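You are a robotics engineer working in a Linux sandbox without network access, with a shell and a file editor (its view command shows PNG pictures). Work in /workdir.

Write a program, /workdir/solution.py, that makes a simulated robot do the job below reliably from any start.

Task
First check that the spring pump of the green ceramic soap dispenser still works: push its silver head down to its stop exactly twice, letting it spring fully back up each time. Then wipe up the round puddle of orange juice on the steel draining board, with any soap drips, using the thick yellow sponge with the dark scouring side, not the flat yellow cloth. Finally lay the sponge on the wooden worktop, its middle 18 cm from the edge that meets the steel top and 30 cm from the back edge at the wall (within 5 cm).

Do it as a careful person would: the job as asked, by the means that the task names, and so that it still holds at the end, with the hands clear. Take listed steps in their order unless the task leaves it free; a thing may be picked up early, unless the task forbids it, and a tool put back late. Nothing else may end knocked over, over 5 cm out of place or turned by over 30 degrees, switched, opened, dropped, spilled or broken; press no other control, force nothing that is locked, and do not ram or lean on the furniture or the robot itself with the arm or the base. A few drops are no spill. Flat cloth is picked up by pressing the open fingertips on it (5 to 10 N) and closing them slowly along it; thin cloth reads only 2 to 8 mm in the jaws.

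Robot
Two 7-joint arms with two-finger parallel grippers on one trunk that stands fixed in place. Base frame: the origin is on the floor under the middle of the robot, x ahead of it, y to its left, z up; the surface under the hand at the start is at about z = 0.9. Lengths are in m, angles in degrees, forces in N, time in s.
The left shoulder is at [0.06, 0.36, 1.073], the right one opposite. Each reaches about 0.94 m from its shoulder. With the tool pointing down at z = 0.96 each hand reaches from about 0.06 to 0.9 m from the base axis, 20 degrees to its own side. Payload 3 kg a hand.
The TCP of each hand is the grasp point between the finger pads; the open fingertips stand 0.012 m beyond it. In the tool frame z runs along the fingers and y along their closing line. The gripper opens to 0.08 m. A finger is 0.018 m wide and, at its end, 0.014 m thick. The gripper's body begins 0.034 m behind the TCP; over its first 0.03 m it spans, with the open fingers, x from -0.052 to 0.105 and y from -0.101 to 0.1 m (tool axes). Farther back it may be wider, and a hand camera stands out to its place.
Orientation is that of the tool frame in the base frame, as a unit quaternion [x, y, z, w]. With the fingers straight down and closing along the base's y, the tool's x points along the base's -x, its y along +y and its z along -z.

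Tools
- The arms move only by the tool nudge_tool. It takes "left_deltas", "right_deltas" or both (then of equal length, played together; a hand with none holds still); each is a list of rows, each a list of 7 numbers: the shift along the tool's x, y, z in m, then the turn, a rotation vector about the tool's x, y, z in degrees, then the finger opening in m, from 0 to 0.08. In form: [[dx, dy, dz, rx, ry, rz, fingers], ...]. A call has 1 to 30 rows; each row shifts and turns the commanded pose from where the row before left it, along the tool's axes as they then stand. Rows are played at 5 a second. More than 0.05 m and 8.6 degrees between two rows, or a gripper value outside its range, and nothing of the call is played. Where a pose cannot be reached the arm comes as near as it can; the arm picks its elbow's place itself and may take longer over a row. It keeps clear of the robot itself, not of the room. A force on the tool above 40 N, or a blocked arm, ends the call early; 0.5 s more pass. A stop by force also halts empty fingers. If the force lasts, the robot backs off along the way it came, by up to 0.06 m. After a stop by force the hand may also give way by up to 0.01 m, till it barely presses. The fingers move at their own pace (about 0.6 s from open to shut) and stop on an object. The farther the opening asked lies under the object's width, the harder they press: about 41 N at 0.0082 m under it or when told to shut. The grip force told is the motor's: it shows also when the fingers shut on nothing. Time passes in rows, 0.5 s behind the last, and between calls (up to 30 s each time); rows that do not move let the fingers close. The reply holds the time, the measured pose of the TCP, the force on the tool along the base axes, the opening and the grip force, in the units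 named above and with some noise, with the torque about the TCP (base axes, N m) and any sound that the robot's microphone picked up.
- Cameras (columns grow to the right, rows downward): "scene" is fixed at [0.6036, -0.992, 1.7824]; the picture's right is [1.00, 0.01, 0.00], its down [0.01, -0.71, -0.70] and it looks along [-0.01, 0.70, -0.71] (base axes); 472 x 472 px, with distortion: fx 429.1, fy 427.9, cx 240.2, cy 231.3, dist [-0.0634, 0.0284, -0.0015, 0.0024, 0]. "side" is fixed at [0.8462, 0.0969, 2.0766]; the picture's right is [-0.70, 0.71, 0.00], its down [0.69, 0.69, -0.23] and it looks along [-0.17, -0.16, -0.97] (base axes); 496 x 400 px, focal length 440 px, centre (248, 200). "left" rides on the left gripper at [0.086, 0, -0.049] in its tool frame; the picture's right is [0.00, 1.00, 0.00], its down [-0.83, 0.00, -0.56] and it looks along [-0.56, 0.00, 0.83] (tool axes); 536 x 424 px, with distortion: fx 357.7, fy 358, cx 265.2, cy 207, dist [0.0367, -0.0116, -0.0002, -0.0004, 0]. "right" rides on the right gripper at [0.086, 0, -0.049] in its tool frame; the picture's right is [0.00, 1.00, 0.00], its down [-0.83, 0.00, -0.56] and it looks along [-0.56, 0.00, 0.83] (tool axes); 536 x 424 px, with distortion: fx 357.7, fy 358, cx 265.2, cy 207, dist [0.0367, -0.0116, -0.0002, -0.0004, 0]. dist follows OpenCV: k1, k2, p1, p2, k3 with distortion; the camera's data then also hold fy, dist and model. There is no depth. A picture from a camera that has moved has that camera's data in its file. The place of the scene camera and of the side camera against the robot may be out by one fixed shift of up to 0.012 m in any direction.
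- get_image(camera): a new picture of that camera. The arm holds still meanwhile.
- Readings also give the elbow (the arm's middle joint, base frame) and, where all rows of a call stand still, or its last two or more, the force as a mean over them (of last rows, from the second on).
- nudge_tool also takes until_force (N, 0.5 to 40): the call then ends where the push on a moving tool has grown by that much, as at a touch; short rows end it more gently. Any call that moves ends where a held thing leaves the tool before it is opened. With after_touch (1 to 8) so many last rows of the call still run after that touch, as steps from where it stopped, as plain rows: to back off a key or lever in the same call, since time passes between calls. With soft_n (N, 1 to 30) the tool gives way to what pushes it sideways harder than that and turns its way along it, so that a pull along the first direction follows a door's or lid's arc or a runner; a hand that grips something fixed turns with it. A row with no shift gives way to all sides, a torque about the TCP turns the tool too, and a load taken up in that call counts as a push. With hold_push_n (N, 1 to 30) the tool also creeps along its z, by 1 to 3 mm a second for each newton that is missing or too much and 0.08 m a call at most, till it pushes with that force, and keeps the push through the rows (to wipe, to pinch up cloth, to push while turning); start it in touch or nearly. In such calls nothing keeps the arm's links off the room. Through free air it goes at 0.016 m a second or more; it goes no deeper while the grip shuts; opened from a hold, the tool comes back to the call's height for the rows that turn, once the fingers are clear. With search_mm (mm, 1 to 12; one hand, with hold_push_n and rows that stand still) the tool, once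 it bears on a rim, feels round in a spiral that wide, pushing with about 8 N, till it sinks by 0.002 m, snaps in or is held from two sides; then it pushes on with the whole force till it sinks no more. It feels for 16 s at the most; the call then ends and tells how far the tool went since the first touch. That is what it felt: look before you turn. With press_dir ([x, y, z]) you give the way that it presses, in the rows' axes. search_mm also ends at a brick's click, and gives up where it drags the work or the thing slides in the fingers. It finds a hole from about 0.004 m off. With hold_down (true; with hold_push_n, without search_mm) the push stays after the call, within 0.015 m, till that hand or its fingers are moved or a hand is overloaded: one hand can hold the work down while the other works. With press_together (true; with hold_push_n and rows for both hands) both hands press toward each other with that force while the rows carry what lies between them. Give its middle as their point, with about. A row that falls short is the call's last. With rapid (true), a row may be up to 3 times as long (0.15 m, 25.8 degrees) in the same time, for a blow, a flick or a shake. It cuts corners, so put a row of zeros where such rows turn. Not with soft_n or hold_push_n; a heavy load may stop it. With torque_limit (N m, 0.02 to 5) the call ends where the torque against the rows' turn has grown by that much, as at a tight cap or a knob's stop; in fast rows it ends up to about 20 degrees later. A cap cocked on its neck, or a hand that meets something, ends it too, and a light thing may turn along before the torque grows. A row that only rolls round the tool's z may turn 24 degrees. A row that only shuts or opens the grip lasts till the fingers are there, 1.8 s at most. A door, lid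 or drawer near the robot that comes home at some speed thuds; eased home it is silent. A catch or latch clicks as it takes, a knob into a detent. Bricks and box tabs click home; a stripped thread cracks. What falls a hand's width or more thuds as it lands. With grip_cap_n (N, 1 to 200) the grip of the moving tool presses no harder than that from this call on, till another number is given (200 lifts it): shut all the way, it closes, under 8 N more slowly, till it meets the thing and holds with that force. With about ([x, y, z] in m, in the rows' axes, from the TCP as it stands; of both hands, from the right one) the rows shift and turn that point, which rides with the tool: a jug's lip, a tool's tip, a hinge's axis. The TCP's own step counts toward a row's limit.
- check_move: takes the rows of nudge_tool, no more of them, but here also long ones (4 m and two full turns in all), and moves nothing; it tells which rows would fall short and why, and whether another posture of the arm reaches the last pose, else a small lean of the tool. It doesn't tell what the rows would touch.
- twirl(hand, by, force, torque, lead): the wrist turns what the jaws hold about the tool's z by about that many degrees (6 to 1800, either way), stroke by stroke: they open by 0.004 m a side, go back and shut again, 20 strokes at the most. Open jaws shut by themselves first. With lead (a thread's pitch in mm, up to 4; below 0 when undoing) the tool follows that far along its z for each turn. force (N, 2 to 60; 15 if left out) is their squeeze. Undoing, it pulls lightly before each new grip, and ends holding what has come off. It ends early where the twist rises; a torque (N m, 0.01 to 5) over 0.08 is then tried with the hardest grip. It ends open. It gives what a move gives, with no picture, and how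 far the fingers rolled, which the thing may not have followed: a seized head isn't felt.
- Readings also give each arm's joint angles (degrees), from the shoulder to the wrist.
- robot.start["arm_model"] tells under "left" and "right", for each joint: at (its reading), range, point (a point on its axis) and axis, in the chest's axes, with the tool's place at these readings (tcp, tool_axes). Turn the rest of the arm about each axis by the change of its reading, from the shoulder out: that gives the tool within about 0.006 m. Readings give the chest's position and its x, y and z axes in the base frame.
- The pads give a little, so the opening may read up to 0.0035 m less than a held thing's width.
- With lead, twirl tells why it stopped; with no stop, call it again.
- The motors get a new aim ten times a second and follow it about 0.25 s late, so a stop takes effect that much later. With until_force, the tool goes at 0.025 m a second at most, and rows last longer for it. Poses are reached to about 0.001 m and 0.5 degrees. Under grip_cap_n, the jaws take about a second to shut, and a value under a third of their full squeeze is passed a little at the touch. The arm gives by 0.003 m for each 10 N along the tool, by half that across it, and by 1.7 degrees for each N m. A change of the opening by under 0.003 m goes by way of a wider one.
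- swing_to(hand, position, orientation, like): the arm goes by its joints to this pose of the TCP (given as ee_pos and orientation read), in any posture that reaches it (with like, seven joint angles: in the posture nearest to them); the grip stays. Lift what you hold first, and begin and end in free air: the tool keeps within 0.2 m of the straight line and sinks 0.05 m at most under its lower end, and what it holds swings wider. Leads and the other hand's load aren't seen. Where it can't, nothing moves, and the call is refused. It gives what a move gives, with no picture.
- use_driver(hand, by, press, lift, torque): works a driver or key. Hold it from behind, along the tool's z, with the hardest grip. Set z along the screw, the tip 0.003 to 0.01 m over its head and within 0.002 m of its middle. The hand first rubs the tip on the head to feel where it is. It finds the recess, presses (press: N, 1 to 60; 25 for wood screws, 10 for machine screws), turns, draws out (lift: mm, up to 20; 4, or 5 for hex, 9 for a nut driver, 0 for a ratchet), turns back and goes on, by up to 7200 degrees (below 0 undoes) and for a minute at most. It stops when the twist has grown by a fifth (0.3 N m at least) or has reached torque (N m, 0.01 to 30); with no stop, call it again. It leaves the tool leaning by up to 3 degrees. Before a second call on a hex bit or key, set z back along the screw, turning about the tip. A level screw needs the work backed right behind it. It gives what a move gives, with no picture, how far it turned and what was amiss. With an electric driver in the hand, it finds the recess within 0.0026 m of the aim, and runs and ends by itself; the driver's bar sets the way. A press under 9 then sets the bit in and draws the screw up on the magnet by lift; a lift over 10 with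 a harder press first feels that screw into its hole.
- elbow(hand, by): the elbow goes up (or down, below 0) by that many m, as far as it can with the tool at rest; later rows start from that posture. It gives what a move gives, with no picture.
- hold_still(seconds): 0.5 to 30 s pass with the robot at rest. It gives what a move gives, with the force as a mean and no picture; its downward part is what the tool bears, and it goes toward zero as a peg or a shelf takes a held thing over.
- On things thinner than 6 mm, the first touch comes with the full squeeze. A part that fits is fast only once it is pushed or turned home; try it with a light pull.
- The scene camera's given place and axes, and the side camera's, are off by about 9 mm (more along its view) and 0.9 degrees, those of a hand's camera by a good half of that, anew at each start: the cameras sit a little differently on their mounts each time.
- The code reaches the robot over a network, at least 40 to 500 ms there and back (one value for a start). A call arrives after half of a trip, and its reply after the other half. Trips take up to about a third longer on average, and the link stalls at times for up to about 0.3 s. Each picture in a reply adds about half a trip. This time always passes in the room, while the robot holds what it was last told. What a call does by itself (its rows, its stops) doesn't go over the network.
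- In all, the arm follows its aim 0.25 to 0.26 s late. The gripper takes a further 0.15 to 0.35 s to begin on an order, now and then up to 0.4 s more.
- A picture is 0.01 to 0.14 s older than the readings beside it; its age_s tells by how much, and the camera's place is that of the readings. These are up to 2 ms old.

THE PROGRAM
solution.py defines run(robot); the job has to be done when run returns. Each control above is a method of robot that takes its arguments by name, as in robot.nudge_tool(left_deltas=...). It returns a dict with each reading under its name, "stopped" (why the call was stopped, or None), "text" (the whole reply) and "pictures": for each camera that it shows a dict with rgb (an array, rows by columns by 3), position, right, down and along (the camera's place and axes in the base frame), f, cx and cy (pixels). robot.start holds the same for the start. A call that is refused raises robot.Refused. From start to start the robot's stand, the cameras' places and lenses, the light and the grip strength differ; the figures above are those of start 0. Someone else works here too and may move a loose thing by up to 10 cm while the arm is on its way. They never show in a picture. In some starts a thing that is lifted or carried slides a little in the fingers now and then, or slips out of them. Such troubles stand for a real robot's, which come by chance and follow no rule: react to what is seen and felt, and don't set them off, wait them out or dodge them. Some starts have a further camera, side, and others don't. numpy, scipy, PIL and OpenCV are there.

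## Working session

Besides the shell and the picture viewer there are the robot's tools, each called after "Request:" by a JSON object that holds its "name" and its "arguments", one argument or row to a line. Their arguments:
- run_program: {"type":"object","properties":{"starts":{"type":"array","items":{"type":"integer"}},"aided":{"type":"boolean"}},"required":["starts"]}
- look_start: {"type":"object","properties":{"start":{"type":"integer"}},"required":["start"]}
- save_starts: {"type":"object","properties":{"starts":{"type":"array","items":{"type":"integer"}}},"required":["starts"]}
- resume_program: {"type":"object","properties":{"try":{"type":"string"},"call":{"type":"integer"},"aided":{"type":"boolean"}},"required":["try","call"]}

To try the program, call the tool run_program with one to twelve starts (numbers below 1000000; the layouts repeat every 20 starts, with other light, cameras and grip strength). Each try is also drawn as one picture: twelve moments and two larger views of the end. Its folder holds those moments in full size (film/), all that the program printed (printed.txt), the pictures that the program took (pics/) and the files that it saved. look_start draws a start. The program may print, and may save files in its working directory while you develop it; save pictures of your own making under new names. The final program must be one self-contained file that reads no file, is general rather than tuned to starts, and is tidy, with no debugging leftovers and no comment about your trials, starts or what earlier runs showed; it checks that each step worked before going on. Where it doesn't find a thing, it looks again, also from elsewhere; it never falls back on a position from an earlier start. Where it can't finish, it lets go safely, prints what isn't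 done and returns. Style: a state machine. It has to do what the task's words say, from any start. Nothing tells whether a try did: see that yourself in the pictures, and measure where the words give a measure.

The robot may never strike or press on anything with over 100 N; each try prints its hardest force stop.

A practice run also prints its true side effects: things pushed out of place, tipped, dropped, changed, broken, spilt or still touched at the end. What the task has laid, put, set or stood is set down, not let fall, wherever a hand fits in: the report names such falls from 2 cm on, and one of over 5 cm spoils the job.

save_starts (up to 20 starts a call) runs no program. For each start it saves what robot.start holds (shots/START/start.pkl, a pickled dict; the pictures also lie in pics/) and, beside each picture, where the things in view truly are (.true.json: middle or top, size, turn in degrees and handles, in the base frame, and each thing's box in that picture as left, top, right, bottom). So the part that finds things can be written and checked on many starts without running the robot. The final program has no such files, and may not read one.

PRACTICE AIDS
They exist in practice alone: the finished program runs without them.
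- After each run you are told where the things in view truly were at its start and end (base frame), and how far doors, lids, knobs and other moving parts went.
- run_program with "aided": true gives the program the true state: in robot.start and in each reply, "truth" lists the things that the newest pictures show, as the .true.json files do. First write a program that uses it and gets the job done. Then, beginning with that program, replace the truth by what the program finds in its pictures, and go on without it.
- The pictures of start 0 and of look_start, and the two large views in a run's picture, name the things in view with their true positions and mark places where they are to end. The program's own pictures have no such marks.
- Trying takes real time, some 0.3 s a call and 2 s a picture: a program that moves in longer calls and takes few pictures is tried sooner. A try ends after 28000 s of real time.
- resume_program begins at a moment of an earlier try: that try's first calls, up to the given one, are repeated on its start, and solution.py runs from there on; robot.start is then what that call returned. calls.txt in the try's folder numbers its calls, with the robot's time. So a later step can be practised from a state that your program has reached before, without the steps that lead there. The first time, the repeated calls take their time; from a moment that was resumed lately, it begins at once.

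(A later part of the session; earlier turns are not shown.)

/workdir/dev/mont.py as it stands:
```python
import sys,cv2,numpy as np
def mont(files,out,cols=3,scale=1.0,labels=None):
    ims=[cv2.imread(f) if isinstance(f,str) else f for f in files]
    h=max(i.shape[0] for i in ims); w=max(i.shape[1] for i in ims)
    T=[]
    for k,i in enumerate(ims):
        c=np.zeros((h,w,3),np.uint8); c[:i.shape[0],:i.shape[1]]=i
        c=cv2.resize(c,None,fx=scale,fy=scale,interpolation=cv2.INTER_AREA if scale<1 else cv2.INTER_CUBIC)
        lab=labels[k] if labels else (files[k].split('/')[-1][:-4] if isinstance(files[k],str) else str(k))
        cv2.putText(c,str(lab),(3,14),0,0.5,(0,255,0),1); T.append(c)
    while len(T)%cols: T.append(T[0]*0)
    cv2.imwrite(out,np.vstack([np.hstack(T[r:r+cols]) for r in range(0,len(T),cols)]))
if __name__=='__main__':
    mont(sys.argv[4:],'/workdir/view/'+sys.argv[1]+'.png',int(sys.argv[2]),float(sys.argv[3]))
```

Request:
{"name": "run_program", "arguments": {
  "starts": [1,2,3,4,5,6,7,8,9,10],
  "aided": true
}}

```text
start 1: the program ran to its end; ended at 20 s after 14 calls; force stops 0; side effects: none; picture: runs/005_start1/film.png
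truly, at the start (base frame, m): soap pump middle [0.53, -0.03, 1.053], slid to -0.0 (shut 0.0, open 0.016); scouring sponge middle [0.807, 0.153, 0.924]; narrow wooden worktop top [0.57, -0.48, 0.9], turned -90.0 degrees; tumbler middle [0.47, -0.41, 0.946], turned -90.0 degrees; tap spout middle [0.698, 0.498, 1.173], turned to 35.1 degrees (shut 35.0, open -45.0); soap dispenser middle [0.545, -0.03, 0.96], turned -90.0 degrees; sponge cloth middle [0.747, 0.129, 0.899]; mug middle [0.43, -0.57, 0.947], turned 150.0 degrees; bottle cap middle [0.813, 0.464, 1.07], turned -43.0 degrees; dish brush middle [0.61, -0.51, 0.92], turned -78.0 degrees
truly, at the end (base frame, m): soap pump middle [0.53, -0.03, 1.053], slid to -0.0 (shut 0.0, open 0.016); scouring sponge middle [0.807, 0.153, 0.924]; narrow wooden worktop top [0.57, -0.48, 0.9], turned -90.0 degrees; soap dispenser middle [0.545, -0.03, 0.96], turned -90.0 degrees; tumbler middle [0.47, -0.41, 0.946], turned -90.0 degrees; sponge cloth middle [0.747, 0.129, 0.899]; mug middle [0.43, -0.57, 0.947], turned 150.0 degrees
truly, parts that move: soap pump slides from 0 (shut) to 16 (open) mm: -0 at the start, -0 to -0 on the way, -0 at the end; tap spout turns from 35 (shut) to -45 (open) degrees: 35.1 at the start, 35.1 to 35.1 on the way, 35.1 at the end; tap lever turns from 0 (shut) to 32 (open) degrees: 0 at the start, 0 to 0 on the way, 0 at the end
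 t 1.7 left [0.3587, 0.1809, 1.3318] F [-0.5, -0.2, 0.3] T [0.0, 0.04, -0.03] gap 0.08 0.1 J [17.4, -33.3, 8.5, 111.5, 4.7, 101.2, 25.5] stop: None []
 t 1.7 right [0.3597, -0.1804, 1.3292] F [0.9, 0.4, -0.2] T [-0.02, 0.03, -0.01] gap 0.0801 0.1 J [9.9, -33.9, 13.1, 111.7, 7.4, 101.4, 22.4] stop: None []
 t 5.2 left [0.3591, 0.3584, 1.2981] F [-0.5, 0.5, 0.5] T [0.0, 0.01, -0.04] gap 0.08 0.0 J [12.7, -43.3, -7.0, 123.3, -4.9, 99.7, 6.7] stop: None []
 t 5.2 right [0.6149, -0.0313, 1.203] F [0.4, -0.4, -0.4] T [0.0, -0.03, -0.03] gap 0.0801 0.1 J [16.2, 31.6, 20.0, 54.0, -2.0, 108.4, 34.3] stop: None []
 t 8.1 right [0.546, -0.0292, 1.1052] F [-0.9, 0.6, 0.3] T [0.01, -0.02, -0.05] gap 0.0 23.7 J [14.1, 6.0, 21.0, 106.4, -2.3, 68.0, 35.7] stop: None []
 t 9.2 right [0.5455, -0.0307, 1.0812] F [-0.1, -0.1, -0.1] T [0.01, -0.01, -0.02] gap 0.0 24.6 J [14.1, 6.7, 20.9, 109.1, -2.6, 64.6, 35.8] stop: None []
 t 13.1 left [0.7269, 0.1552, 1.125] F [-0.5, -0.4, -0.3] T [0.01, -0.05, -0.01] gap 0.08 0.2 J [25.8, 15.0, -8.5, 96.8, -4.8, 49.7, -69.6] stop: None []
 t 13.1 right [0.4001, -0.2981, 1.2512] F [-0.4, -0.7, 0.5] T [0.04, -0.01, 0.0] gap 0.0793 0.1 J [6.3, -37.4, 2.7, 127.1, 1.7, 90.2, 8.7] stop: None []
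 t 14.9 left [0.8093, 0.1524, 0.9869] F [0.2, 0.1, -0.5] T [-0.01, -0.01, 0.01] gap 0.08 0.0 J [23.1, 36.7, -8.7, 84.3, -0.7, 40.2, -72.6] stop: None []
 t 19.9 left [0.4657, 0.0306, 1.1906] F [0.3, -0.3, 0.0] T [-0.01, -0.01, -0.01] gap 0.08 0.0 J [39.0, 5.0, -5.3, 92.9, 12.6, 100.4, 33.9] stop: None []

start 2: the program ran to its end; ended at 24 s after 14 calls; force stops 0; side effects: none; picture: runs/005_start2/film.png
truly, at the start (base frame, m): soap pump middle [0.53, 0.02, 1.053], slid to -0.0 (shut 0.0, open 0.016); scouring sponge middle [0.807, 0.203, 0.924]; narrow wooden worktop top [0.57, -0.43, 0.9], turned -90.0 degrees; tap spout middle [0.698, 0.548, 1.173], turned to 35.1 degrees (shut 35.0, open -45.0); soap dispenser middle [0.545, 0.02, 0.96], turned -90.0 degrees; tumbler middle [0.47, -0.36, 0.946], turned -90.0 degrees
truly, at the end (base frame, m): soap pump middle [0.53, 0.02, 1.053], slid to -0.0 (shut 0.0, open 0.016); scouring sponge middle [0.807, 0.203, 0.924]; narrow wooden worktop top [0.57, -0.43, 0.9], turned -90.0 degrees; soap dispenser middle [0.545, 0.02, 0.96], turned -90.0 degrees; tumbler middle [0.47, -0.36, 0.946], turned -90.0 degrees; mug middle [0.43, -0.52, 0.947], turned 150.0 degrees; sponge cloth middle [0.747, 0.179, 0.899]; dish brush middle [0.61, -0.46, 0.92], turned -78.0 degrees
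truly, parts that move: soap pump slides from 0 (shut) to 16 (open) mm: -0 at the start, -0 to -0 on the way, -0 at the end; tap spout turns from 35 (shut) to -45 (open) degrees: 35.1 at the start, 35.1 to 35.1 on the way, 35.1 at the end
 t 1.6 left [0.3591, 0.1789, 1.3301] F [1.4, 0.0, -0.4] T [0.0, 0.06, 0.02] gap 0.08 0.1 J [9.9, -33.9, 13.3, 111.5, 7.4, 101.5, 22.6] stop: None []
 t 1.6 right [0.3616, -0.179, 1.3292] F [0.0, -0.6, -0.3] T [-0.04, 0.05, -0.01] gap 0.0799 0.1 J [14.4, -33.1, 10.4, 111.5, 5.8, 101.1, 24.3] stop: None []
 t 6.6 left [0.3614, 0.3603, 1.2997] F [0.4, -0.3, 0.0] T [0.0, -0.04, 0.0] gap 0.08 0.0 J [6.0, -42.4, -3.4, 122.8, -2.4, 99.5, 3.0] stop: None []
 t 6.6 right [0.6135, 0.0199, 1.2013] F [0.9, -0.2, -0.3] T [0.01, 0.04, 0.01] gap 0.0799 0.0 J [26.3, 46.8, 16.4, 27.3, -2.8, 118.8, 37.8] stop: None []
 t 10.0 right [0.5465, 0.0202, 1.1065] F [0.0, -0.9, -0.3] T [0.02, 0.01, 0.0] gap 0.0 23.2 J [18.8, 11.6, 21.0, 99.0, -4.3, 70.3, 40.9] stop: None []
 t 11.9 right [0.545, 0.0195, 1.0831] F [0.2, -0.4, -0.3] T [0.02, 0.01, 0.03] gap 0.0 22.8 J [18.8, 11.9, 20.9, 102.3, -4.8, 66.5, 41.3] stop: None []
 t 16.1 left [0.7262, 0.2019, 1.1247] F [-1.6, 0.2, -0.3] T [-0.05, -0.01, 0.0] gap 0.08 0.1 J [18.4, 12.2, -4.6, 100.9, -5.1, 47.6, -73.1] stop: None []
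 t 16.1 right [0.3992, -0.3004, 1.2506] F [0.0, 1.1, -0.3] T [0.02, 0.02, -0.02] gap 0.0803 0.1 J [8.2, -37.6, 1.2, 127.4, 0.7, 90.2, 9.2] stop: None []
 t 18.5 left [0.8044, 0.2035, 0.9881] F [1.4, -0.1, 0.0] T [0.0, 0.03, 0.0] gap 0.08 0.0 J [15.5, 33.0, -3.7, 89.9, -3.7, 37.7, -74.8] stop: None []
 t 23.3 left [0.4694, 0.0837, 1.1942] F [-0.3, 0.9, -0.5] T [0.02, 0.05, 0.03] gap 0.08 0.0 J [27.6, 0.5, 1.6, 97.8, 10.8, 101.1, 29.7] stop: None []

start 3: the program ran to its end; ended at 19 s after 14 calls; force stops 0; side effects: none; picture: runs/005_start3/film.png
truly, at the start (base frame, m): soap pump middle [0.58, 0.02, 1.053], slid to -0.0 (shut 0.0, open 0.016); scouring sponge middle [0.857, 0.203, 0.924]; narrow wooden worktop top [0.62, -0.43, 0.9], turned -90.0 degrees; soap dispenser middle [0.595, 0.02, 0.96], turned -90.0 degrees; tap spout middle [0.748, 0.548, 1.173], turned to 35.1 degrees (shut 35.0, open -45.0); sponge cloth middle [0.797, 0.179, 0.899]; bottle cap middle [0.863, 0.514, 1.07], turned -43.0 degrees
truly, at the end (base frame, m): soap pump middle [0.58, 0.02, 1.053], slid to -0.0 (shut 0.0, open 0.016); scouring sponge middle [0.857, 0.203, 0.924]; narrow wooden worktop top [0.62, -0.43, 0.9], turned -90.0 degrees; soap dispenser middle [0.595, 0.02, 0.96], turned -90.0 degrees; tumbler middle [0.52, -0.36, 0.946], turned -90.0 degrees; mug middle [0.48, -0.52, 0.947], turned 150.0 degrees; sponge cloth middle [0.797, 0.179, 0.899]
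truly, parts that move: soap pump slides from 0 (shut) to 16 (open) mm: -0 at the start, -0 to -0 on the way, -0 at the end; tap spout turns from 35 (shut) to -45 (open) degrees: 35.1 at the start, 35.1 to 35.1 on the way, 35.1 at the end; tap lever turns from 0 (shut) to 32 (open) degrees: 0 at the start, 0 to 0 on the way, 0 at the end
 t 1.9 left [0.3586, 0.1811, 1.3313] F [0.6, -0.4, 0.2] T [0.0, 0.07, 0.0] gap 0.0799 0.0 J [14.4, -33.6, 10.4, 111.6, 5.7, 101.3, 24.2] stop: None []
 t 1.9 right [0.3602, -0.1781, 1.3303] F [0.2, -0.7, -0.9] T [0.04, 0.04, 0.04] gap 0.0802 0.0 J [18.1, -32.8, 8.3, 111.4, 4.6, 101.1, 26.0] stop: None []
 t 5.5 left [0.3605, 0.3577, 1.2971] F [0.1, 0.6, -0.5] T [-0.01, 0.0, 0.01] gap 0.0799 0.0 J [9.9, -42.9, -5.5, 123.4, -3.8, 99.4, 5.3] stop: None []
 t 5.5 right [0.6279, -0.0069, 1.2146] F [-0.8, -0.3, -0.1] T [0.02, -0.02, -0.01] gap 0.0802 0.0 J [25.7, 46.4, 12.4, 25.4, -1.7, 119.7, 34.4] stop: None []
 t 7.9 right [0.5931, 0.0208, 1.1083] F [0.5, 0.1, -0.2] T [-0.05, -0.02, 0.04] gap 0.0 15.6 J [24.5, 18.4, 13.0, 88.8, -4.2, 73.3, 38.3] stop: None []
 t 9.2 right [0.5959, 0.0204, 1.0812] F [0.8, 0.5, -1.4] T [-0.02, -0.01, 0.0] gap 0.0 15.7 J [24.4, 19.3, 12.9, 91.5, -4.4, 69.7, 37.8] stop: None []
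 t 12.5 left [0.7787, 0.204, 1.1249] F [0.3, 0.5, -0.7] T [-0.01, -0.03, 0.02] gap 0.0799 0.0 J [18.2, 21.8, -6.3, 87.0, -2.3, 52.0, -76.2] stop: None []
 t 12.5 right [0.3973, -0.3002, 1.2483] F [0.7, -0.1, -0.6] T [0.02, 0.02, 0.02] gap 0.0802 0.1 J [12.8, -38.3, -1.9, 128.2, -1.0, 89.7, 11.4] stop: None []
 t 14.4 left [0.8529, 0.2023, 0.9915] F [0.8, -0.2, 1.1] T [-0.03, -0.01, 0.0] gap 0.0799 0.1 J [16.8, 42.9, -7.0, 73.1, 1.1, 44.7, -78.3] stop: None []
 t 18.8 left [0.5192, 0.0797, 1.1891] F [0.1, 0.0, -0.4] T [0.0, 0.04, -0.03] gap 0.0799 0.1 J [34.9, 9.2, -8.4, 87.3, 11.0, 103.3, 27.4] stop: None []

start 4: the program ran to its end; ended at 26 s after 14 calls; force stops 0; side effects: none; picture: runs/005_start4/film.png
truly, at the start (base frame, m): soap pump middle [0.53, -0.03, 1.053], slid to -0.0 (shut 0.0, open 0.016); scouring sponge middle [0.807, 0.153, 0.924]; narrow wooden worktop top [0.57, -0.48, 0.9], turned -90.0 degrees; tap spout middle [0.698, 0.498, 1.173], turned to 35.1 degrees (shut 35.0, open -45.0); bottle cap middle [0.813, 0.464, 1.07], turned -43.0 degrees; tumbler middle [0.47, -0.41, 0.946], turned -90.0 degrees; bottle cap middle [0.845, 0.524, 1.064], turned -52.0 degrees; dish soap bottle middle [0.813, 0.464, 0.987], turned -43.0 degrees; soap dispenser middle [0.545, -0.03, 0.96], turned -90.0 degrees; sponge cloth middle [0.747, 0.129, 0.899]; dish soap bottle middle [0.845, 0.524, 0.984], turned -52.0 degrees; tap mixer knob middle [0.74, 0.593, 0.96], turned to 0.0 degrees (shut 0.0, open 60.0)
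truly, at the end (base frame, m): soap pump middle [0.53, -0.03, 1.053], slid to -0.0 (shut 0.0, open 0.016); scouring sponge middle [0.807, 0.153, 0.924]; narrow wooden worktop top [0.57, -0.48, 0.9], turned -90.0 degrees; soap dispenser middle [0.545, -0.03, 0.96], turned -90.0 degrees; tumbler middle [0.47, -0.41, 0.946], turned -90.0 degrees; sponge cloth middle [0.747, 0.129, 0.899]; mug middle [0.43, -0.57, 0.947], turned 150.0 degrees
truly, parts that move: soap pump slides from 0 (shut) to 16 (open) mm: -0 at the start, -0 to -0 on the way, -0 at the end; tap spout turns from 35 (shut) to -45 (open) degrees: 35.1 at the start, 35.1 to 35.1 on the way, 35.1 at the end; tap mixer knob turns from 0 (shut) to 60 (open) degrees: 0 at the start, 0 to 0 on the way, 0 at the end; tap lever turns from 0 (shut) to 32 (open) degrees: 0 at the start, 0 to 0 on the way, 0 at the end
 t 3.0 left [0.3599, 0.1798, 1.3312] F [-0.6, 0.3, 0.3] T [-0.02, -0.05, 0.01] gap 0.0801 0.0 J [11.5, -33.4, 12.2, 111.2, 6.8, 101.6, 23.1] stop: None []
 t 3.0 right [0.3592, -0.1812, 1.3304] F [-0.6, -0.2, 0.2] T [-0.02, 0.01, 0.04] gap 0.08 0.1 J [10.9, -33.8, 12.4, 111.6, 7.0, 101.5, 22.7] stop: None []
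 t 7.8 left [0.3607, 0.36, 1.3007] F [0.3, 0.0, -0.6] T [0.01, -0.01, -0.03] gap 0.0801 0.1 J [7.4, -42.5, -4.2, 122.7, -2.9, 99.8, 3.8] stop: None []
 t 7.8 right [0.6161, -0.0317, 1.201] F [0.7, 0.2, 0.3] T [0.01, 0.0, 0.01] gap 0.08 0.1 J [16.7, 31.4, 19.0, 54.3, -1.5, 108.1, 33.7] stop: None []
 t 11.4 right [0.5442, -0.0278, 1.1045] F [0.0, 0.2, -0.4] T [0.02, -0.02, -0.01] gap 0.0 19.3 J [15.1, 6.0, 20.1, 106.4, -1.9, 68.2, 35.7] stop: None []
 t 13.2 right [0.5443, -0.0303, 1.083] F [0.5, 0.3, 0.4] T [0.0, 0.01, 0.01] gap 0.0 19.1 J [15.1, 6.4, 19.9, 109.1, -2.6, 64.9, 36.0] stop: None []
 t 16.6 left [0.7257, 0.1526, 1.1233] F [0.9, -1.3, 0.3] T [0.04, 0.02, 0.0] gap 0.0801 0.0 J [20.4, 14.8, -2.1, 97.2, -7.6, 49.4, -67.6] stop: None []
 t 16.6 right [0.3979, -0.2976, 1.2506] F [-0.4, -0.7, -0.1] T [0.02, -0.02, -0.01] gap 0.0801 0.1 J [7.2, -37.7, 2.2, 127.4, 1.2, 90.3, 9.3] stop: None []
 t 19.0 left [0.8063, 0.1514, 0.9895] F [-0.5, -0.9, 0.6] T [0.03, -0.01, -0.02] gap 0.0801 0.0 J [17.7, 35.8, -1.7, 84.9, -7.1, 40.3, -68.9] stop: None []
 t 24.9 left [0.4693, 0.0342, 1.1909] F [0.2, 0.5, -0.1] T [0.01, -0.04, 0.01] gap 0.0801 0.1 J [31.1, 5.2, 2.5, 92.6, 12.0, 100.6, 33.9] stop: None []

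start 5: the program ran to its end; ended at 19 s after 14 calls; force stops 0; side effects: none; picture: runs/005_start5/film.png
truly, at the start (base frame, m): soap pump middle [0.53, 0.02, 1.053], slid to -0.0 (shut 0.0, open 0.016); scouring sponge middle [0.807, 0.203, 0.924]; narrow wooden worktop top [0.57, -0.43, 0.9], turned -90.0 degrees; glass cleaner spray trigger middle [0.818, -0.528, 1.125], turned to -0.0 degrees (shut 0.0, open 20.0); tumbler middle [0.47, -0.36, 0.946], turned -90.0 degrees; dish brush middle [0.61, -0.46, 0.92], turned -78.0 degrees; mug middle [0.43, -0.52, 0.947], turned 150.0 degrees
truly, at the end (base frame, m): soap pump middle [0.53, 0.02, 1.053], slid to -0.0 (shut 0.0, open 0.016); scouring sponge middle [0.807, 0.203, 0.924]; narrow wooden worktop top [0.57, -0.43, 0.9], turned -90.0 degrees; soap dispenser middle [0.545, 0.02, 0.96], turned -90.0 degrees; tumbler middle [0.47, -0.36, 0.946], turned -90.0 degrees; mug middle [0.43, -0.52, 0.947], turned 150.0 degrees; sponge cloth middle [0.747, 0.179, 0.899]; dish brush middle [0.61, -0.46, 0.92], turned -78.0 degrees
truly, parts that move: soap pump slides from 0 (shut) to 16 (open) mm: -0 at the start, -0 to -0 on the way, -0 at the end; glass cleaner spray trigger turns from 0 (shut) to 20 (open) degrees: -0 at the start, -0 to -0 on the way, -0 at the end; tap spout turns from 35 (shut) to -45 (open) degrees: 35.1 at the start, 35.1 to 35.1 on the way, 35.1 at the end
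 t 1.8 left [0.3604, 0.1803, 1.3304] F [0.4, -0.1, 0.2] T [0.01, 0.0, 0.01] gap 0.08 0.1 J [12.6, -33.4, 11.5, 111.4, 6.4, 101.4, 23.5] stop: None []
 t 1.8 right [0.3599, -0.1797, 1.329] F [1.0, -0.4, 0.2] T [0.04, 0.04, 0.03] gap 0.0802 0.0 J [10.9, -33.8, 12.6, 111.8, 6.9, 101.2, 22.9] stop: None []
 t 4.8 left [0.3595, 0.3597, 1.2984] F [-0.4, -0.3, 0.0] T [0.02, 0.03, 0.01] gap 0.08 0.2 J [8.3, -42.9, -4.7, 123.2, -3.3, 99.6, 4.3] stop: None []
 t 4.8 right [0.6147, 0.0206, 1.2002] F [-0.3, -0.3, -0.4] T [0.03, -0.02, -0.01] gap 0.0802 0.1 J [25.4, 47.3, 19.4, 27.0, -4.9, 118.7, 38.3] stop: None []
 t 7.4 right [0.5442, 0.0215, 1.1071] F [0.4, 0.1, 0.2] T [0.0, 0.01, 0.01] gap 0.0 31.9 J [19.1, 11.4, 20.9, 99.2, -4.2, 70.4, 41.0] stop: None []
 t 8.4 right [0.5451, 0.0198, 1.0821] F [-0.5, 0.3, 0.5] T [-0.02, 0.0, 0.03] gap 0.0 31.2 J [19.1, 12.2, 20.6, 101.8, -4.6, 67.0, 41.1] stop: None []
 t 12.2 left [0.7275, 0.2037, 1.1254] F [-0.5, -0.1, -0.9] T [0.05, -0.03, -0.02] gap 0.08 0.1 J [20.3, 12.3, -6.9, 100.6, -4.0, 47.7, -74.1] stop: None []
 t 12.2 right [0.4006, -0.3007, 1.2493] F [0.6, -0.3, 0.3] T [0.0, 0.01, -0.01] gap 0.0795 0.1 J [7.2, -37.7, 1.9, 127.7, 1.1, 89.5, 8.6] stop: None []
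 t 13.9 left [0.8053, 0.2039, 0.9888] F [0.6, -0.1, -1.2] T [0.0, 0.0, -0.03] gap 0.08 0.1 J [18.9, 33.3, -7.8, 89.7, -0.7, 37.7, -76.7] stop: None []
 t 18.8 left [0.4696, 0.0795, 1.1933] F [-0.5, -0.4, 0.0] T [0.01, 0.01, 0.0] gap 0.08 0.1 J [32.5, 0.8, -3.0, 97.6, 11.0, 100.7, 30.0] stop: None []

start 6: the program ran to its end; ended at 20 s after 14 calls; force stops 0; side effects: none; picture: runs/005_start6/film.png
truly, at the start (base frame, m): soap pump middle [0.58, 0.02, 1.053], slid to -0.0 (shut 0.0, open 0.016); scouring sponge middle [0.857, 0.203, 0.924]; narrow wooden worktop top [0.62, -0.43, 0.9], turned -90.0 degrees; tap spout middle [0.748, 0.548, 1.173], turned to 35.1 degrees (shut 35.0, open -45.0); bottle cap middle [0.864, 0.513, 1.07], turned -43.0 degrees; tumbler middle [0.52, -0.36, 0.946], turned -90.0 degrees; soap dispenser middle [0.595, 0.02, 0.96], turned -90.0 degrees; sponge cloth middle [0.797, 0.179, 0.899]
truly, at the end (base frame, m): soap pump middle [0.58, 0.02, 1.053], slid to -0.0 (shut 0.0, open 0.016); scouring sponge middle [0.857, 0.203, 0.924]; narrow wooden worktop top [0.62, -0.43, 0.9], turned -90.0 degrees; soap dispenser middle [0.595, 0.02, 0.96], turned -90.0 degrees; tumbler middle [0.52, -0.36, 0.946], turned -90.0 degrees; mug middle [0.48, -0.52, 0.947], turned 150.0 degrees; sponge cloth middle [0.797, 0.179, 0.899]
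truly, parts that move: soap pump slides from 0 (shut) to 16 (open) mm: -0 at the start, -0 to -0 on the way, -0 at the end; tap spout turns from 35 (shut) to -45 (open) degrees: 35.1 at the start, 35.1 to 35.1 on the way, 35.1 at the end; tap lever turns from 0 (shut) to 32 (open) degrees: 0 at the start, 0 to 0 on the way, 0 at the end
 t 2.1 left [0.3598, 0.1806, 1.33] F [0.2, -0.6, 0.4] T [0.05, 0.01, 0.02] gap 0.0798 0.0 J [11.1, -33.7, 12.4, 111.6, 6.9, 101.4, 22.8] stop: None []
 t 2.1 right [0.3579, -0.1802, 1.3307] F [-0.6, -0.5, 0.1] T [-0.02, 0.01, 0.04] gap 0.0801 0.1 J [17.2, -33.3, 8.7, 111.6, 4.9, 101.3, 25.4] stop: None []
 t 5.2 left [0.3618, 0.3601, 1.3004] F [-1.1, 0.4, 0.0] T [0.0, -0.01, 0.01] gap 0.0798 0.1 J [6.9, -42.4, -4.0, 122.7, -2.8, 99.6, 3.5] stop: None []
 t 5.2 right [0.6272, -0.006, 1.2163] F [-0.8, -0.1, 0.0] T [-0.04, -0.04, -0.02] gap 0.0801 0.1 J [25.9, 46.2, 12.1, 25.4, -1.4, 119.6, 34.8] stop: None []
 t 7.4 right [0.5921, 0.0184, 1.1053] F [-0.8, -0.6, 0.6] T [0.01, 0.0, 0.01] gap 0.0 29.7 J [25.3, 18.2, 11.9, 89.4, -3.9, 73.2, 37.6] stop: None []
 t 8.6 right [0.5954, 0.0214, 1.0831] F [-0.1, -0.4, 0.3] T [-0.02, 0.0, 0.03] gap 0.0 29.4 J [25.4, 19.1, 11.8, 91.6, -4.3, 69.4, 37.8] stop: None []
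 t 12.4 left [0.773, 0.2028, 1.1243] F [0.2, -0.4, -0.9] T [-0.01, -0.04, -0.02] gap 0.0798 0.1 J [16.4, 20.7, -3.7, 88.6, -4.0, 51.4, -74.8] stop: None []
 t 12.4 right [0.3988, -0.3027, 1.2504] F [-0.2, 0.0, 0.0] T [0.0, 0.0, 0.0] gap 0.0801 0.1 J [13.5, -37.6, -2.7, 127.3, -1.4, 90.5, 11.5] stop: None []
 t 14.9 left [0.8549, 0.2009, 0.9876] F [0.0, -0.6, -0.9] T [0.03, 0.03, 0.01] gap 0.0798 0.0 J [13.8, 43.5, -2.7, 72.3, -3.1, 44.8, -75.9] stop: None []
 t 19.3 left [0.5193, 0.0849, 1.1918] F [0.2, -0.8, 0.0] T [-0.05, -0.01, -0.03] gap 0.0798 0.0 J [29.5, 9.0, -3.0, 87.2, 10.3, 103.8, 27.2] stop: None []

start 7: the program ran to its end; ended at 17 s after 14 calls; force stops 0; side effects: none; picture: runs/005_start7/film.png
truly, at the start (base frame, m): soap pump middle [0.53, -0.03, 1.053], slid to -0.0 (shut 0.0, open 0.016); scouring sponge middle [0.807, 0.153, 0.924]; narrow wooden worktop top [0.57, -0.48, 0.9], turned -90.0 degrees; tumbler middle [0.47, -0.41, 0.946], turned -90.0 degrees; tap spout middle [0.698, 0.498, 1.173], turned to 35.1 degrees (shut 35.0, open -45.0); soap dispenser middle [0.545, -0.03, 0.96], turned -90.0 degrees; mug middle [0.43, -0.57, 0.947], turned 150.0 degrees
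truly, at the end (base frame, m): soap pump middle [0.53, -0.03, 1.053], slid to -0.0 (shut 0.0, open 0.016); scouring sponge middle [0.807, 0.153, 0.924]; narrow wooden worktop top [0.57, -0.48, 0.9], turned -90.0 degrees; soap dispenser middle [0.545, -0.03, 0.96], turned -90.0 degrees; tumbler middle [0.47, -0.41, 0.946], turned -90.0 degrees; sponge cloth middle [0.747, 0.129, 0.899]; mug middle [0.43, -0.57, 0.947], turned 150.0 degrees
truly, parts that move: soap pump slides from 0 (shut) to 16 (open) mm: -0 at the start, -0 to -0 on the way, -0 at the end; tap spout turns from 35 (shut) to -45 (open) degrees: 35.1 at the start, 35.1 to 35.1 on the way, 35.1 at the end
 t 1.6 left [0.362, 0.1807, 1.3288] F [0.8, 0.9, 0.0] T [0.0, 0.0, -0.02] gap 0.0801 0.1 J [15.3, -33.0, 9.7, 111.7, 5.3, 100.9, 24.5] stop: None []
 t 1.6 right [0.3583, -0.177, 1.3294] F [-0.7, -1.0, -0.5] T [-0.02, -0.01, -0.03] gap 0.0799 0.0 J [9.9, -33.9, 13.6, 111.6, 7.5, 101.4, 22.7] stop: None []
 t 4.9 left [0.3574, 0.3598, 1.3042] F [0.2, -0.6, -0.2] T [0.02, 0.02, 0.01] gap 0.0801 0.1 J [10.8, -43.1, -6.1, 122.3, -4.2, 100.6, 5.6] stop: None []
 t 4.9 right [0.6195, -0.0318, 1.2017] F [0.3, -1.2, 0.0] T [0.03, -0.01, 0.0] gap 0.0799 0.0 J [16.4, 32.9, 19.8, 52.1, -2.0, 109.1, 34.1] stop: None []
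 t 7.3 right [0.545, -0.0294, 1.1069] F [-0.5, -0.3, 0.4] T [0.0, 0.01, 0.04] gap 0.0 20.3 J [14.1, 5.9, 21.0, 106.2, -2.4, 68.6, 35.8] stop: None []
 t 8.2 right [0.5439, -0.0322, 1.081] F [-0.1, -0.4, 1.3] T [0.05, 0.01, -0.01] gap 0.0 20.3 J [14.0, 6.1, 20.8, 109.9, -2.3, 64.0, 35.5] stop: None []
 t 11.3 left [0.7242, 0.1492, 1.1214] F [-0.3, 0.1, 0.6] T [0.0, 0.01, -0.03] gap 0.0801 0.1 J [23.6, 15.0, -5.3, 97.3, -6.9, 49.3, -67.6] stop: None []
 t 11.3 right [0.3988, -0.2981, 1.2505] F [-0.2, 0.5, -0.4] T [-0.01, 0.0, 0.0] gap 0.0795 0.0 J [6.2, -37.4, 2.9, 127.2, 1.6, 90.4, 8.7] stop: None []
 t 13.0 left [0.8078, 0.1531, 0.9861] F [-0.9, 0.5, -0.6] T [0.03, 0.0, 0.01] gap 0.0801 0.0 J [21.3, 36.2, -6.4, 85.0, -2.5, 39.6, -71.9] stop: None []
 t 17.2 left [0.4671, 0.0374, 1.1931] F [0.9, -0.4, 0.1] T [0.01, 0.06, 0.02] gap 0.0801 0.0 J [36.1, 4.4, -3.0, 93.3, 12.4, 100.7, 33.7] stop: None []

start 8: the program ran to its end; ended at 21 s after 14 calls; force stops 0; side effects: none; picture: runs/005_start8/film.png
truly, at the start (base frame, m): soap pump middle [0.53, 0.02, 1.053], slid to -0.0 (shut 0.0, open 0.016); scouring sponge middle [0.807, 0.203, 0.924]; narrow wooden worktop top [0.57, -0.43, 0.9], turned -90.0 degrees; tap spout middle [0.698, 0.548, 1.173], turned to 35.1 degrees (shut 35.0, open -45.0); tumbler middle [0.47, -0.36, 0.946], turned -90.0 degrees; bottle cap middle [0.814, 0.513, 1.07], turned -43.0 degrees; soap dispenser middle [0.545, 0.02, 0.96], turned -90.0 degrees; sponge cloth middle [0.747, 0.179, 0.899]; dish brush middle [0.61, -0.46, 0.92], turned -78.0 degrees; mug middle [0.43, -0.52, 0.947], turned 150.0 degrees; bottle cap middle [0.846, 0.574, 1.064], turned -52.0 degrees; dish soap bottle middle [0.814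, 0.513, 0.987], turned -43.0 degrees
truly, at the end (base frame, m): soap pump middle [0.53, 0.02, 1.053], slid to -0.0 (shut 0.0, open 0.016); scouring sponge middle [0.807, 0.203, 0.924]; narrow wooden worktop top [0.57, -0.43, 0.9], turned -90.0 degrees; soap dispenser middle [0.545, 0.02, 0.96], turned -90.0 degrees; tumbler middle [0.47, -0.36, 0.946], turned -90.0 degrees; mug middle [0.43, -0.52, 0.947], turned 150.0 degrees; sponge cloth middle [0.747, 0.179, 0.899]; dish brush middle [0.61, -0.46, 0.92], turned -78.0 degrees
truly, parts that move: soap pump slides from 0 (shut) to 16 (open) mm: -0 at the start, -0 to -0 on the way, -0 at the end; tap spout turns from 35 (shut) to -45 (open) degrees: 35.1 at the start, 35.1 to 35.1 on the way, 35.1 at the end; tap lever turns from 0 (shut) to 32 (open) degrees: 0 at the start, 0 to 0 on the way, 0 at the end
 t 2.7 left [0.3589, 0.1787, 1.3318] F [-0.7, -0.2, 0.0] T [-0.01, -0.03, 0.01] gap 0.0799 0.1 J [13.0, -33.3, 11.4, 111.2, 6.4, 101.5, 23.8] stop: None []
 t 2.7 right [0.3591, -0.1799, 1.3298] F [0.1, -0.1, -0.2] T [0.03, 0.01, 0.03] gap 0.0803 0.1 J [11.7, -33.7, 12.1, 111.6, 6.8, 101.4, 23.1] stop: None []
 t 6.1 left [0.3602, 0.3622, 1.2988] F [-0.2, -0.4, 0.6] T [0.0, -0.03, -0.01] gap 0.0799 0.0 J [8.5, -42.9, -5.1, 123.2, -3.6, 99.5, 4.2] stop: None []
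 t 6.1 right [0.6152, 0.02, 1.2005] F [0.3, 0.3, 0.3] T [-0.03, 0.01, 0.02] gap 0.0803 0.0 J [25.3, 46.7, 19.3, 28.0, -4.8, 118.2, 38.4] stop: None []
 t 8.4 right [0.5442, 0.0186, 1.1082] F [0.6, 0.3, -0.4] T [0.02, -0.01, -0.02] gap 0.0 23.2 J [20.4, 11.1, 19.2, 99.2, -3.9, 70.7, 40.6] stop: None []
 t 9.7 right [0.5468, 0.0215, 1.0823] F [-0.3, 0.1, 0.8] T [-0.03, -0.04, 0.0] gap 0.0 22.7 J [20.7, 12.4, 19.1, 101.5, -4.6, 66.8, 41.1] stop: None []
 t 12.9 left [0.7273, 0.2017, 1.1229] F [0.2, 0.2, -0.1] T [0.0, -0.01, -0.01] gap 0.0799 0.2 J [20.8, 12.6, -7.2, 100.6, -4.4, 47.8, -73.5] stop: None []
 t 12.9 right [0.4006, -0.301, 1.248] F [-0.3, -0.1, 0.4] T [-0.04, 0.04, -0.03] gap 0.0799 0.0 J [9.5, -37.4, 0.2, 127.6, 0.3, 89.9, 9.5] stop: None []
 t 15.5 left [0.8049, 0.2035, 0.9908] F [-0.4, -0.9, 0.1] T [0.01, 0.01, -0.01] gap 0.0799 0.0 J [19.2, 33.0, -8.1, 90.0, -0.1, 37.4, -76.8] stop: None []
 t 20.7 left [0.4692, 0.083, 1.1925] F [0.1, 0.1, 0.3] T [0.01, 0.02, -0.02] gap 0.0799 0.1 J [32.7, 0.6, -3.4, 97.8, 10.7, 101.0, 29.7] stop: None []

start 9: the program ran to its end; ended at 22 s after 14 calls; force stops 0; side effects: none; picture: runs/005_start9/film.png
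truly, at the start (base frame, m): soap pump middle [0.58, 0.02, 1.053], slid to -0.0 (shut 0.0, open 0.016); scouring sponge middle [0.857, 0.203, 0.924]; narrow wooden worktop top [0.62, -0.43, 0.9], turned -90.0 degrees; tap spout middle [0.748, 0.548, 1.173], turned to 35.1 degrees (shut 35.0, open -45.0); tumbler middle [0.52, -0.36, 0.946], turned -90.0 degrees; soap dispenser middle [0.595, 0.02, 0.96], turned -90.0 degrees; bottle cap middle [0.864, 0.513, 1.07], turned -43.0 degrees; glass cleaner spray trigger middle [0.868, -0.528, 1.125], turned to -0.0 degrees (shut 0.0, open 20.0); dish brush middle [0.66, -0.46, 0.92], turned -78.0 degrees; mug middle [0.48, -0.52, 0.947], turned 150.0 degrees
truly, at the end (base frame, m): soap pump middle [0.58, 0.02, 1.053], slid to -0.0 (shut 0.0, open 0.016); scouring sponge middle [0.857, 0.203, 0.924]; narrow wooden worktop top [0.62, -0.43, 0.9], turned -90.0 degrees; soap dispenser middle [0.595, 0.02, 0.96], turned -90.0 degrees; tumbler middle [0.52, -0.36, 0.946], turned -90.0 degrees; mug middle [0.48, -0.52, 0.947], turned 150.0 degrees; sponge cloth middle [0.797, 0.179, 0.899]
truly, parts that move: soap pump slides from 0 (shut) to 16 (open) mm: -0 at the start, -0 to -0 on the way, -0 at the end; tap spout turns from 35 (shut) to -45 (open) degrees: 35.1 at the start, 35.1 to 35.1 on the way, 35.1 at the end; glass cleaner spray trigger turns from 0 (shut) to 20 (open) degrees: -0 at the start, -0 to -0 on the way, -0 at the end; tap lever turns from 0 (shut) to 32 (open) degrees: 0 at the start, 0 to 0 on the way, 0 at the end
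 t 2.6 left [0.3641, 0.1806, 1.3341] F [0.2, 0.0, 0.3] T [0.0, -0.02, -0.05] gap 0.08 0.0 J [13.2, -32.5, 10.9, 110.3, 6.0, 101.7, 23.6] stop: None []
 t 2.6 right [0.3627, -0.1801, 1.3296] F [-0.3, -0.2, -0.2] T [0.0, -0.02, 0.0] gap 0.0801 0.0 J [13.4, -33.0, 10.9, 111.3, 6.0, 101.1, 23.8] stop: None []
 t 7.1 left [0.3557, 0.3599, 1.2946] F [0.0, 0.0, -0.1] T [-0.01, 0.03, -0.01] gap 0.08 0.0 J [9.0, -43.9, -5.1, 124.4, -3.6, 99.4, 4.7] stop: None []
 t 7.1 right [0.6261, -0.0053, 1.2163] F [-0.8, -0.1, -0.3] T [-0.02, -0.01, -0.05] gap 0.0801 0.1 J [25.0, 47.3, 16.4, 23.8, -4.6, 120.4, 35.7] stop: None []
 t 10.6 right [0.5922, 0.0209, 1.1069] F [0.5, 0.5, 0.9] T [0.01, 0.03, 0.0] gap 0.0 17.2 J [21.1, 18.5, 17.2, 89.4, -5.9, 73.0, 38.9] stop: None []
 t 12.0 right [0.5963, 0.0185, 1.0824] F [0.7, -0.6, 0.2] T [0.02, -0.01, -0.01] gap 0.0 17.3 J [20.7, 19.4, 17.0, 91.7, -5.7, 69.6, 38.5] stop: None []
 t 15.3 left [0.776, 0.2033, 1.122] F [-0.2, -0.4, -1.2] T [-0.03, -0.06, -0.01] gap 0.08 0.0 J [18.1, 21.4, -5.9, 88.0, -2.9, 51.4, -75.6] stop: None []
 t 15.3 right [0.4021, -0.2972, 1.2497] F [0.7, 1.1, -0.4] T [0.02, 0.02, 0.01] gap 0.0801 0.2 J [10.9, -36.9, -0.3, 127.0, -0.3, 90.1, 10.8] stop: None []
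 t 17.4 left [0.8579, 0.2024, 0.9903] F [0.6, -0.8, -0.5] T [0.0, 0.0, 0.01] gap 0.08 0.1 J [16.2, 43.7, -6.4, 71.8, 0.4, 44.7, -77.9] stop: None []
 t 21.9 left [0.5183, 0.0827, 1.1932] F [-0.2, 0.0, 0.8] T [-0.01, -0.02, -0.06] gap 0.08 0.1 J [33.7, 8.9, -7.4, 87.2, 11.0, 103.8, 27.2] stop: None []

start 10: the program ran to its end; ended at 22 s after 14 calls; force stops 0; side effects: none; picture: runs/005_start10/film.png
truly, at the start (base frame, m): soap pump middle [0.53, -0.03, 1.053], slid to -0.0 (shut 0.0, open 0.016); scouring sponge middle [0.807, 0.153, 0.924]; narrow wooden worktop top [0.57, -0.48, 0.9], turned -90.0 degrees; tap spout middle [0.698, 0.498, 1.173], turned to 35.1 degrees (shut 35.0, open -45.0); soap dispenser middle [0.545, -0.03, 0.96], turned -90.0 degrees; bottle cap middle [0.814, 0.463, 1.07], turned -43.0 degrees; sponge cloth middle [0.747, 0.129, 0.899]; tumbler middle [0.47, -0.41, 0.946], turned -90.0 degrees
truly, at the end (base frame, m): soap pump middle [0.53, -0.03, 1.053], slid to -0.0 (shut 0.0, open 0.016); scouring sponge middle [0.807, 0.153, 0.924]; narrow wooden worktop top [0.57, -0.48, 0.9], turned -90.0 degrees; soap dispenser middle [0.545, -0.03, 0.96], turned -90.0 degrees; tumbler middle [0.47, -0.41, 0.946], turned -90.0 degrees; mug middle [0.43, -0.57, 0.947], turned 150.0 degrees; sponge cloth middle [0.747, 0.129, 0.899]
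truly, parts that move: soap pump slides from 0 (shut) to 16 (open) mm: -0 at the start, -0 to -0 on the way, -0 at the end; tap spout turns from 35 (shut) to -45 (open) degrees: 35.1 at the start, 35.1 to 35.1 on the way, 35.1 at the end; tap lever turns from 0 (shut) to 32 (open) degrees: 0 at the start, 0 to 0 on the way, 0 at the end
 t 2.7 left [0.3607, 0.1832, 1.3301] F [0.1, -0.1, -0.1] T [0.03, 0.0, 0.0] gap 0.0799 0.1 J [16.4, -33.2, 8.8, 111.7, 4.9, 101.2, 24.7] stop: None []
 t 2.7 right [0.3594, -0.1787, 1.3282] F [0.1, 0.5, 0.3] T [0.01, 0.0, 0.0] gap 0.08 0.0 J [14.3, -33.4, 10.6, 111.9, 5.9, 101.0, 24.3] stop: None []
 t 6.4 left [0.3585, 0.3516, 1.3006] F [-0.1, -0.9, 0.1] T [0.0, -0.01, 0.0] gap 0.0799 0.1 J [11.9, -43.1, -5.8, 122.9, -4.0, 100.0, 6.9] stop: None []
 t 6.4 right [0.6147, -0.0324, 1.2037] F [-1.0, 0.2, 0.8] T [0.0, -0.01, 0.01] gap 0.08 0.1 J [18.6, 30.8, 15.8, 54.4, -0.1, 108.2, 33.3] stop: None []
 t 9.3 right [0.5444, -0.0263, 1.1073] F [0.3, -0.4, -0.4] T [0.0, 0.0, -0.01] gap 0.0002 14.3 J [18.1, 5.9, 17.0, 106.0, -1.2, 68.5, 35.0] stop: None []
 t 10.6 right [0.5448, -0.0313, 1.0833] F [-1.6, -0.3, -0.3] T [-0.03, 0.0, 0.02] gap 0.0002 14.9 J [18.0, 6.1, 16.7, 109.3, -2.0, 64.6, 35.6] stop: None []
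 t 14.4 left [0.7301, 0.1593, 1.1229] F [0.1, -0.4, -1.6] T [0.03, 0.01, -0.01] gap 0.0799 0.1 J [23.5, 15.2, -6.4, 96.9, -5.4, 49.0, -69.6] stop: None []
 t 14.4 right [0.4002, -0.2994, 1.2474] F [0.3, 0.4, 0.3] T [0.0, -0.03, 0.0] gap 0.0804 0.1 J [9.7, -37.6, 0.4, 127.9, -0.1, 89.6, 10.1] stop: None []
 t 16.9 left [0.802, 0.1506, 0.9898] F [-0.2, 0.1, 1.6] T [0.0, -0.01, -0.03] gap 0.0799 0.0 J [22.9, 35.2, -7.9, 86.3, -2.1, 39.5, -71.4] stop: None []
 t 21.4 left [0.4684, 0.0332, 1.1933] F [0.5, -0.4, 0.1] T [0.02, 0.01, 0.03] gap 0.0799 0.0 J [38.0, 5.3, -4.7, 92.0, 12.3, 101.3, 34.1] stop: None []
```

```bash
cd /workdir/runs; for d in 005_start*; do echo $d $(stat -c %y $d/sl.png | cut -c12-19) $(stat -c %y $d/pud.png | cut -c12-19) $(grep -c MOVED $d/printed.txt); done; python3 /workdir/dev/mont.py m 7 0.52 $(for s in 2 3 4 5 6 9; do for n in sl sr top hov sp1 sp2 pud; do echo 005_start$s/$n.png; done; done)
```

```text
005_start1 18:42:02 18:42:35 0
005_start10 18:41:31 18:42:03 0
005_start2 18:41:30 18:42:06 0
005_start3 18:42:04 18:42:36 0
005_start4 18:41:33 18:42:10 0
005_start5 18:42:03 18:42:34 0
005_start6 18:41:31 18:42:03 0
005_start7 18:42:32 18:43:02 0
005_start8 18:42:02 18:42:35 0
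005_start9 18:42:32 18:43:08 0
```

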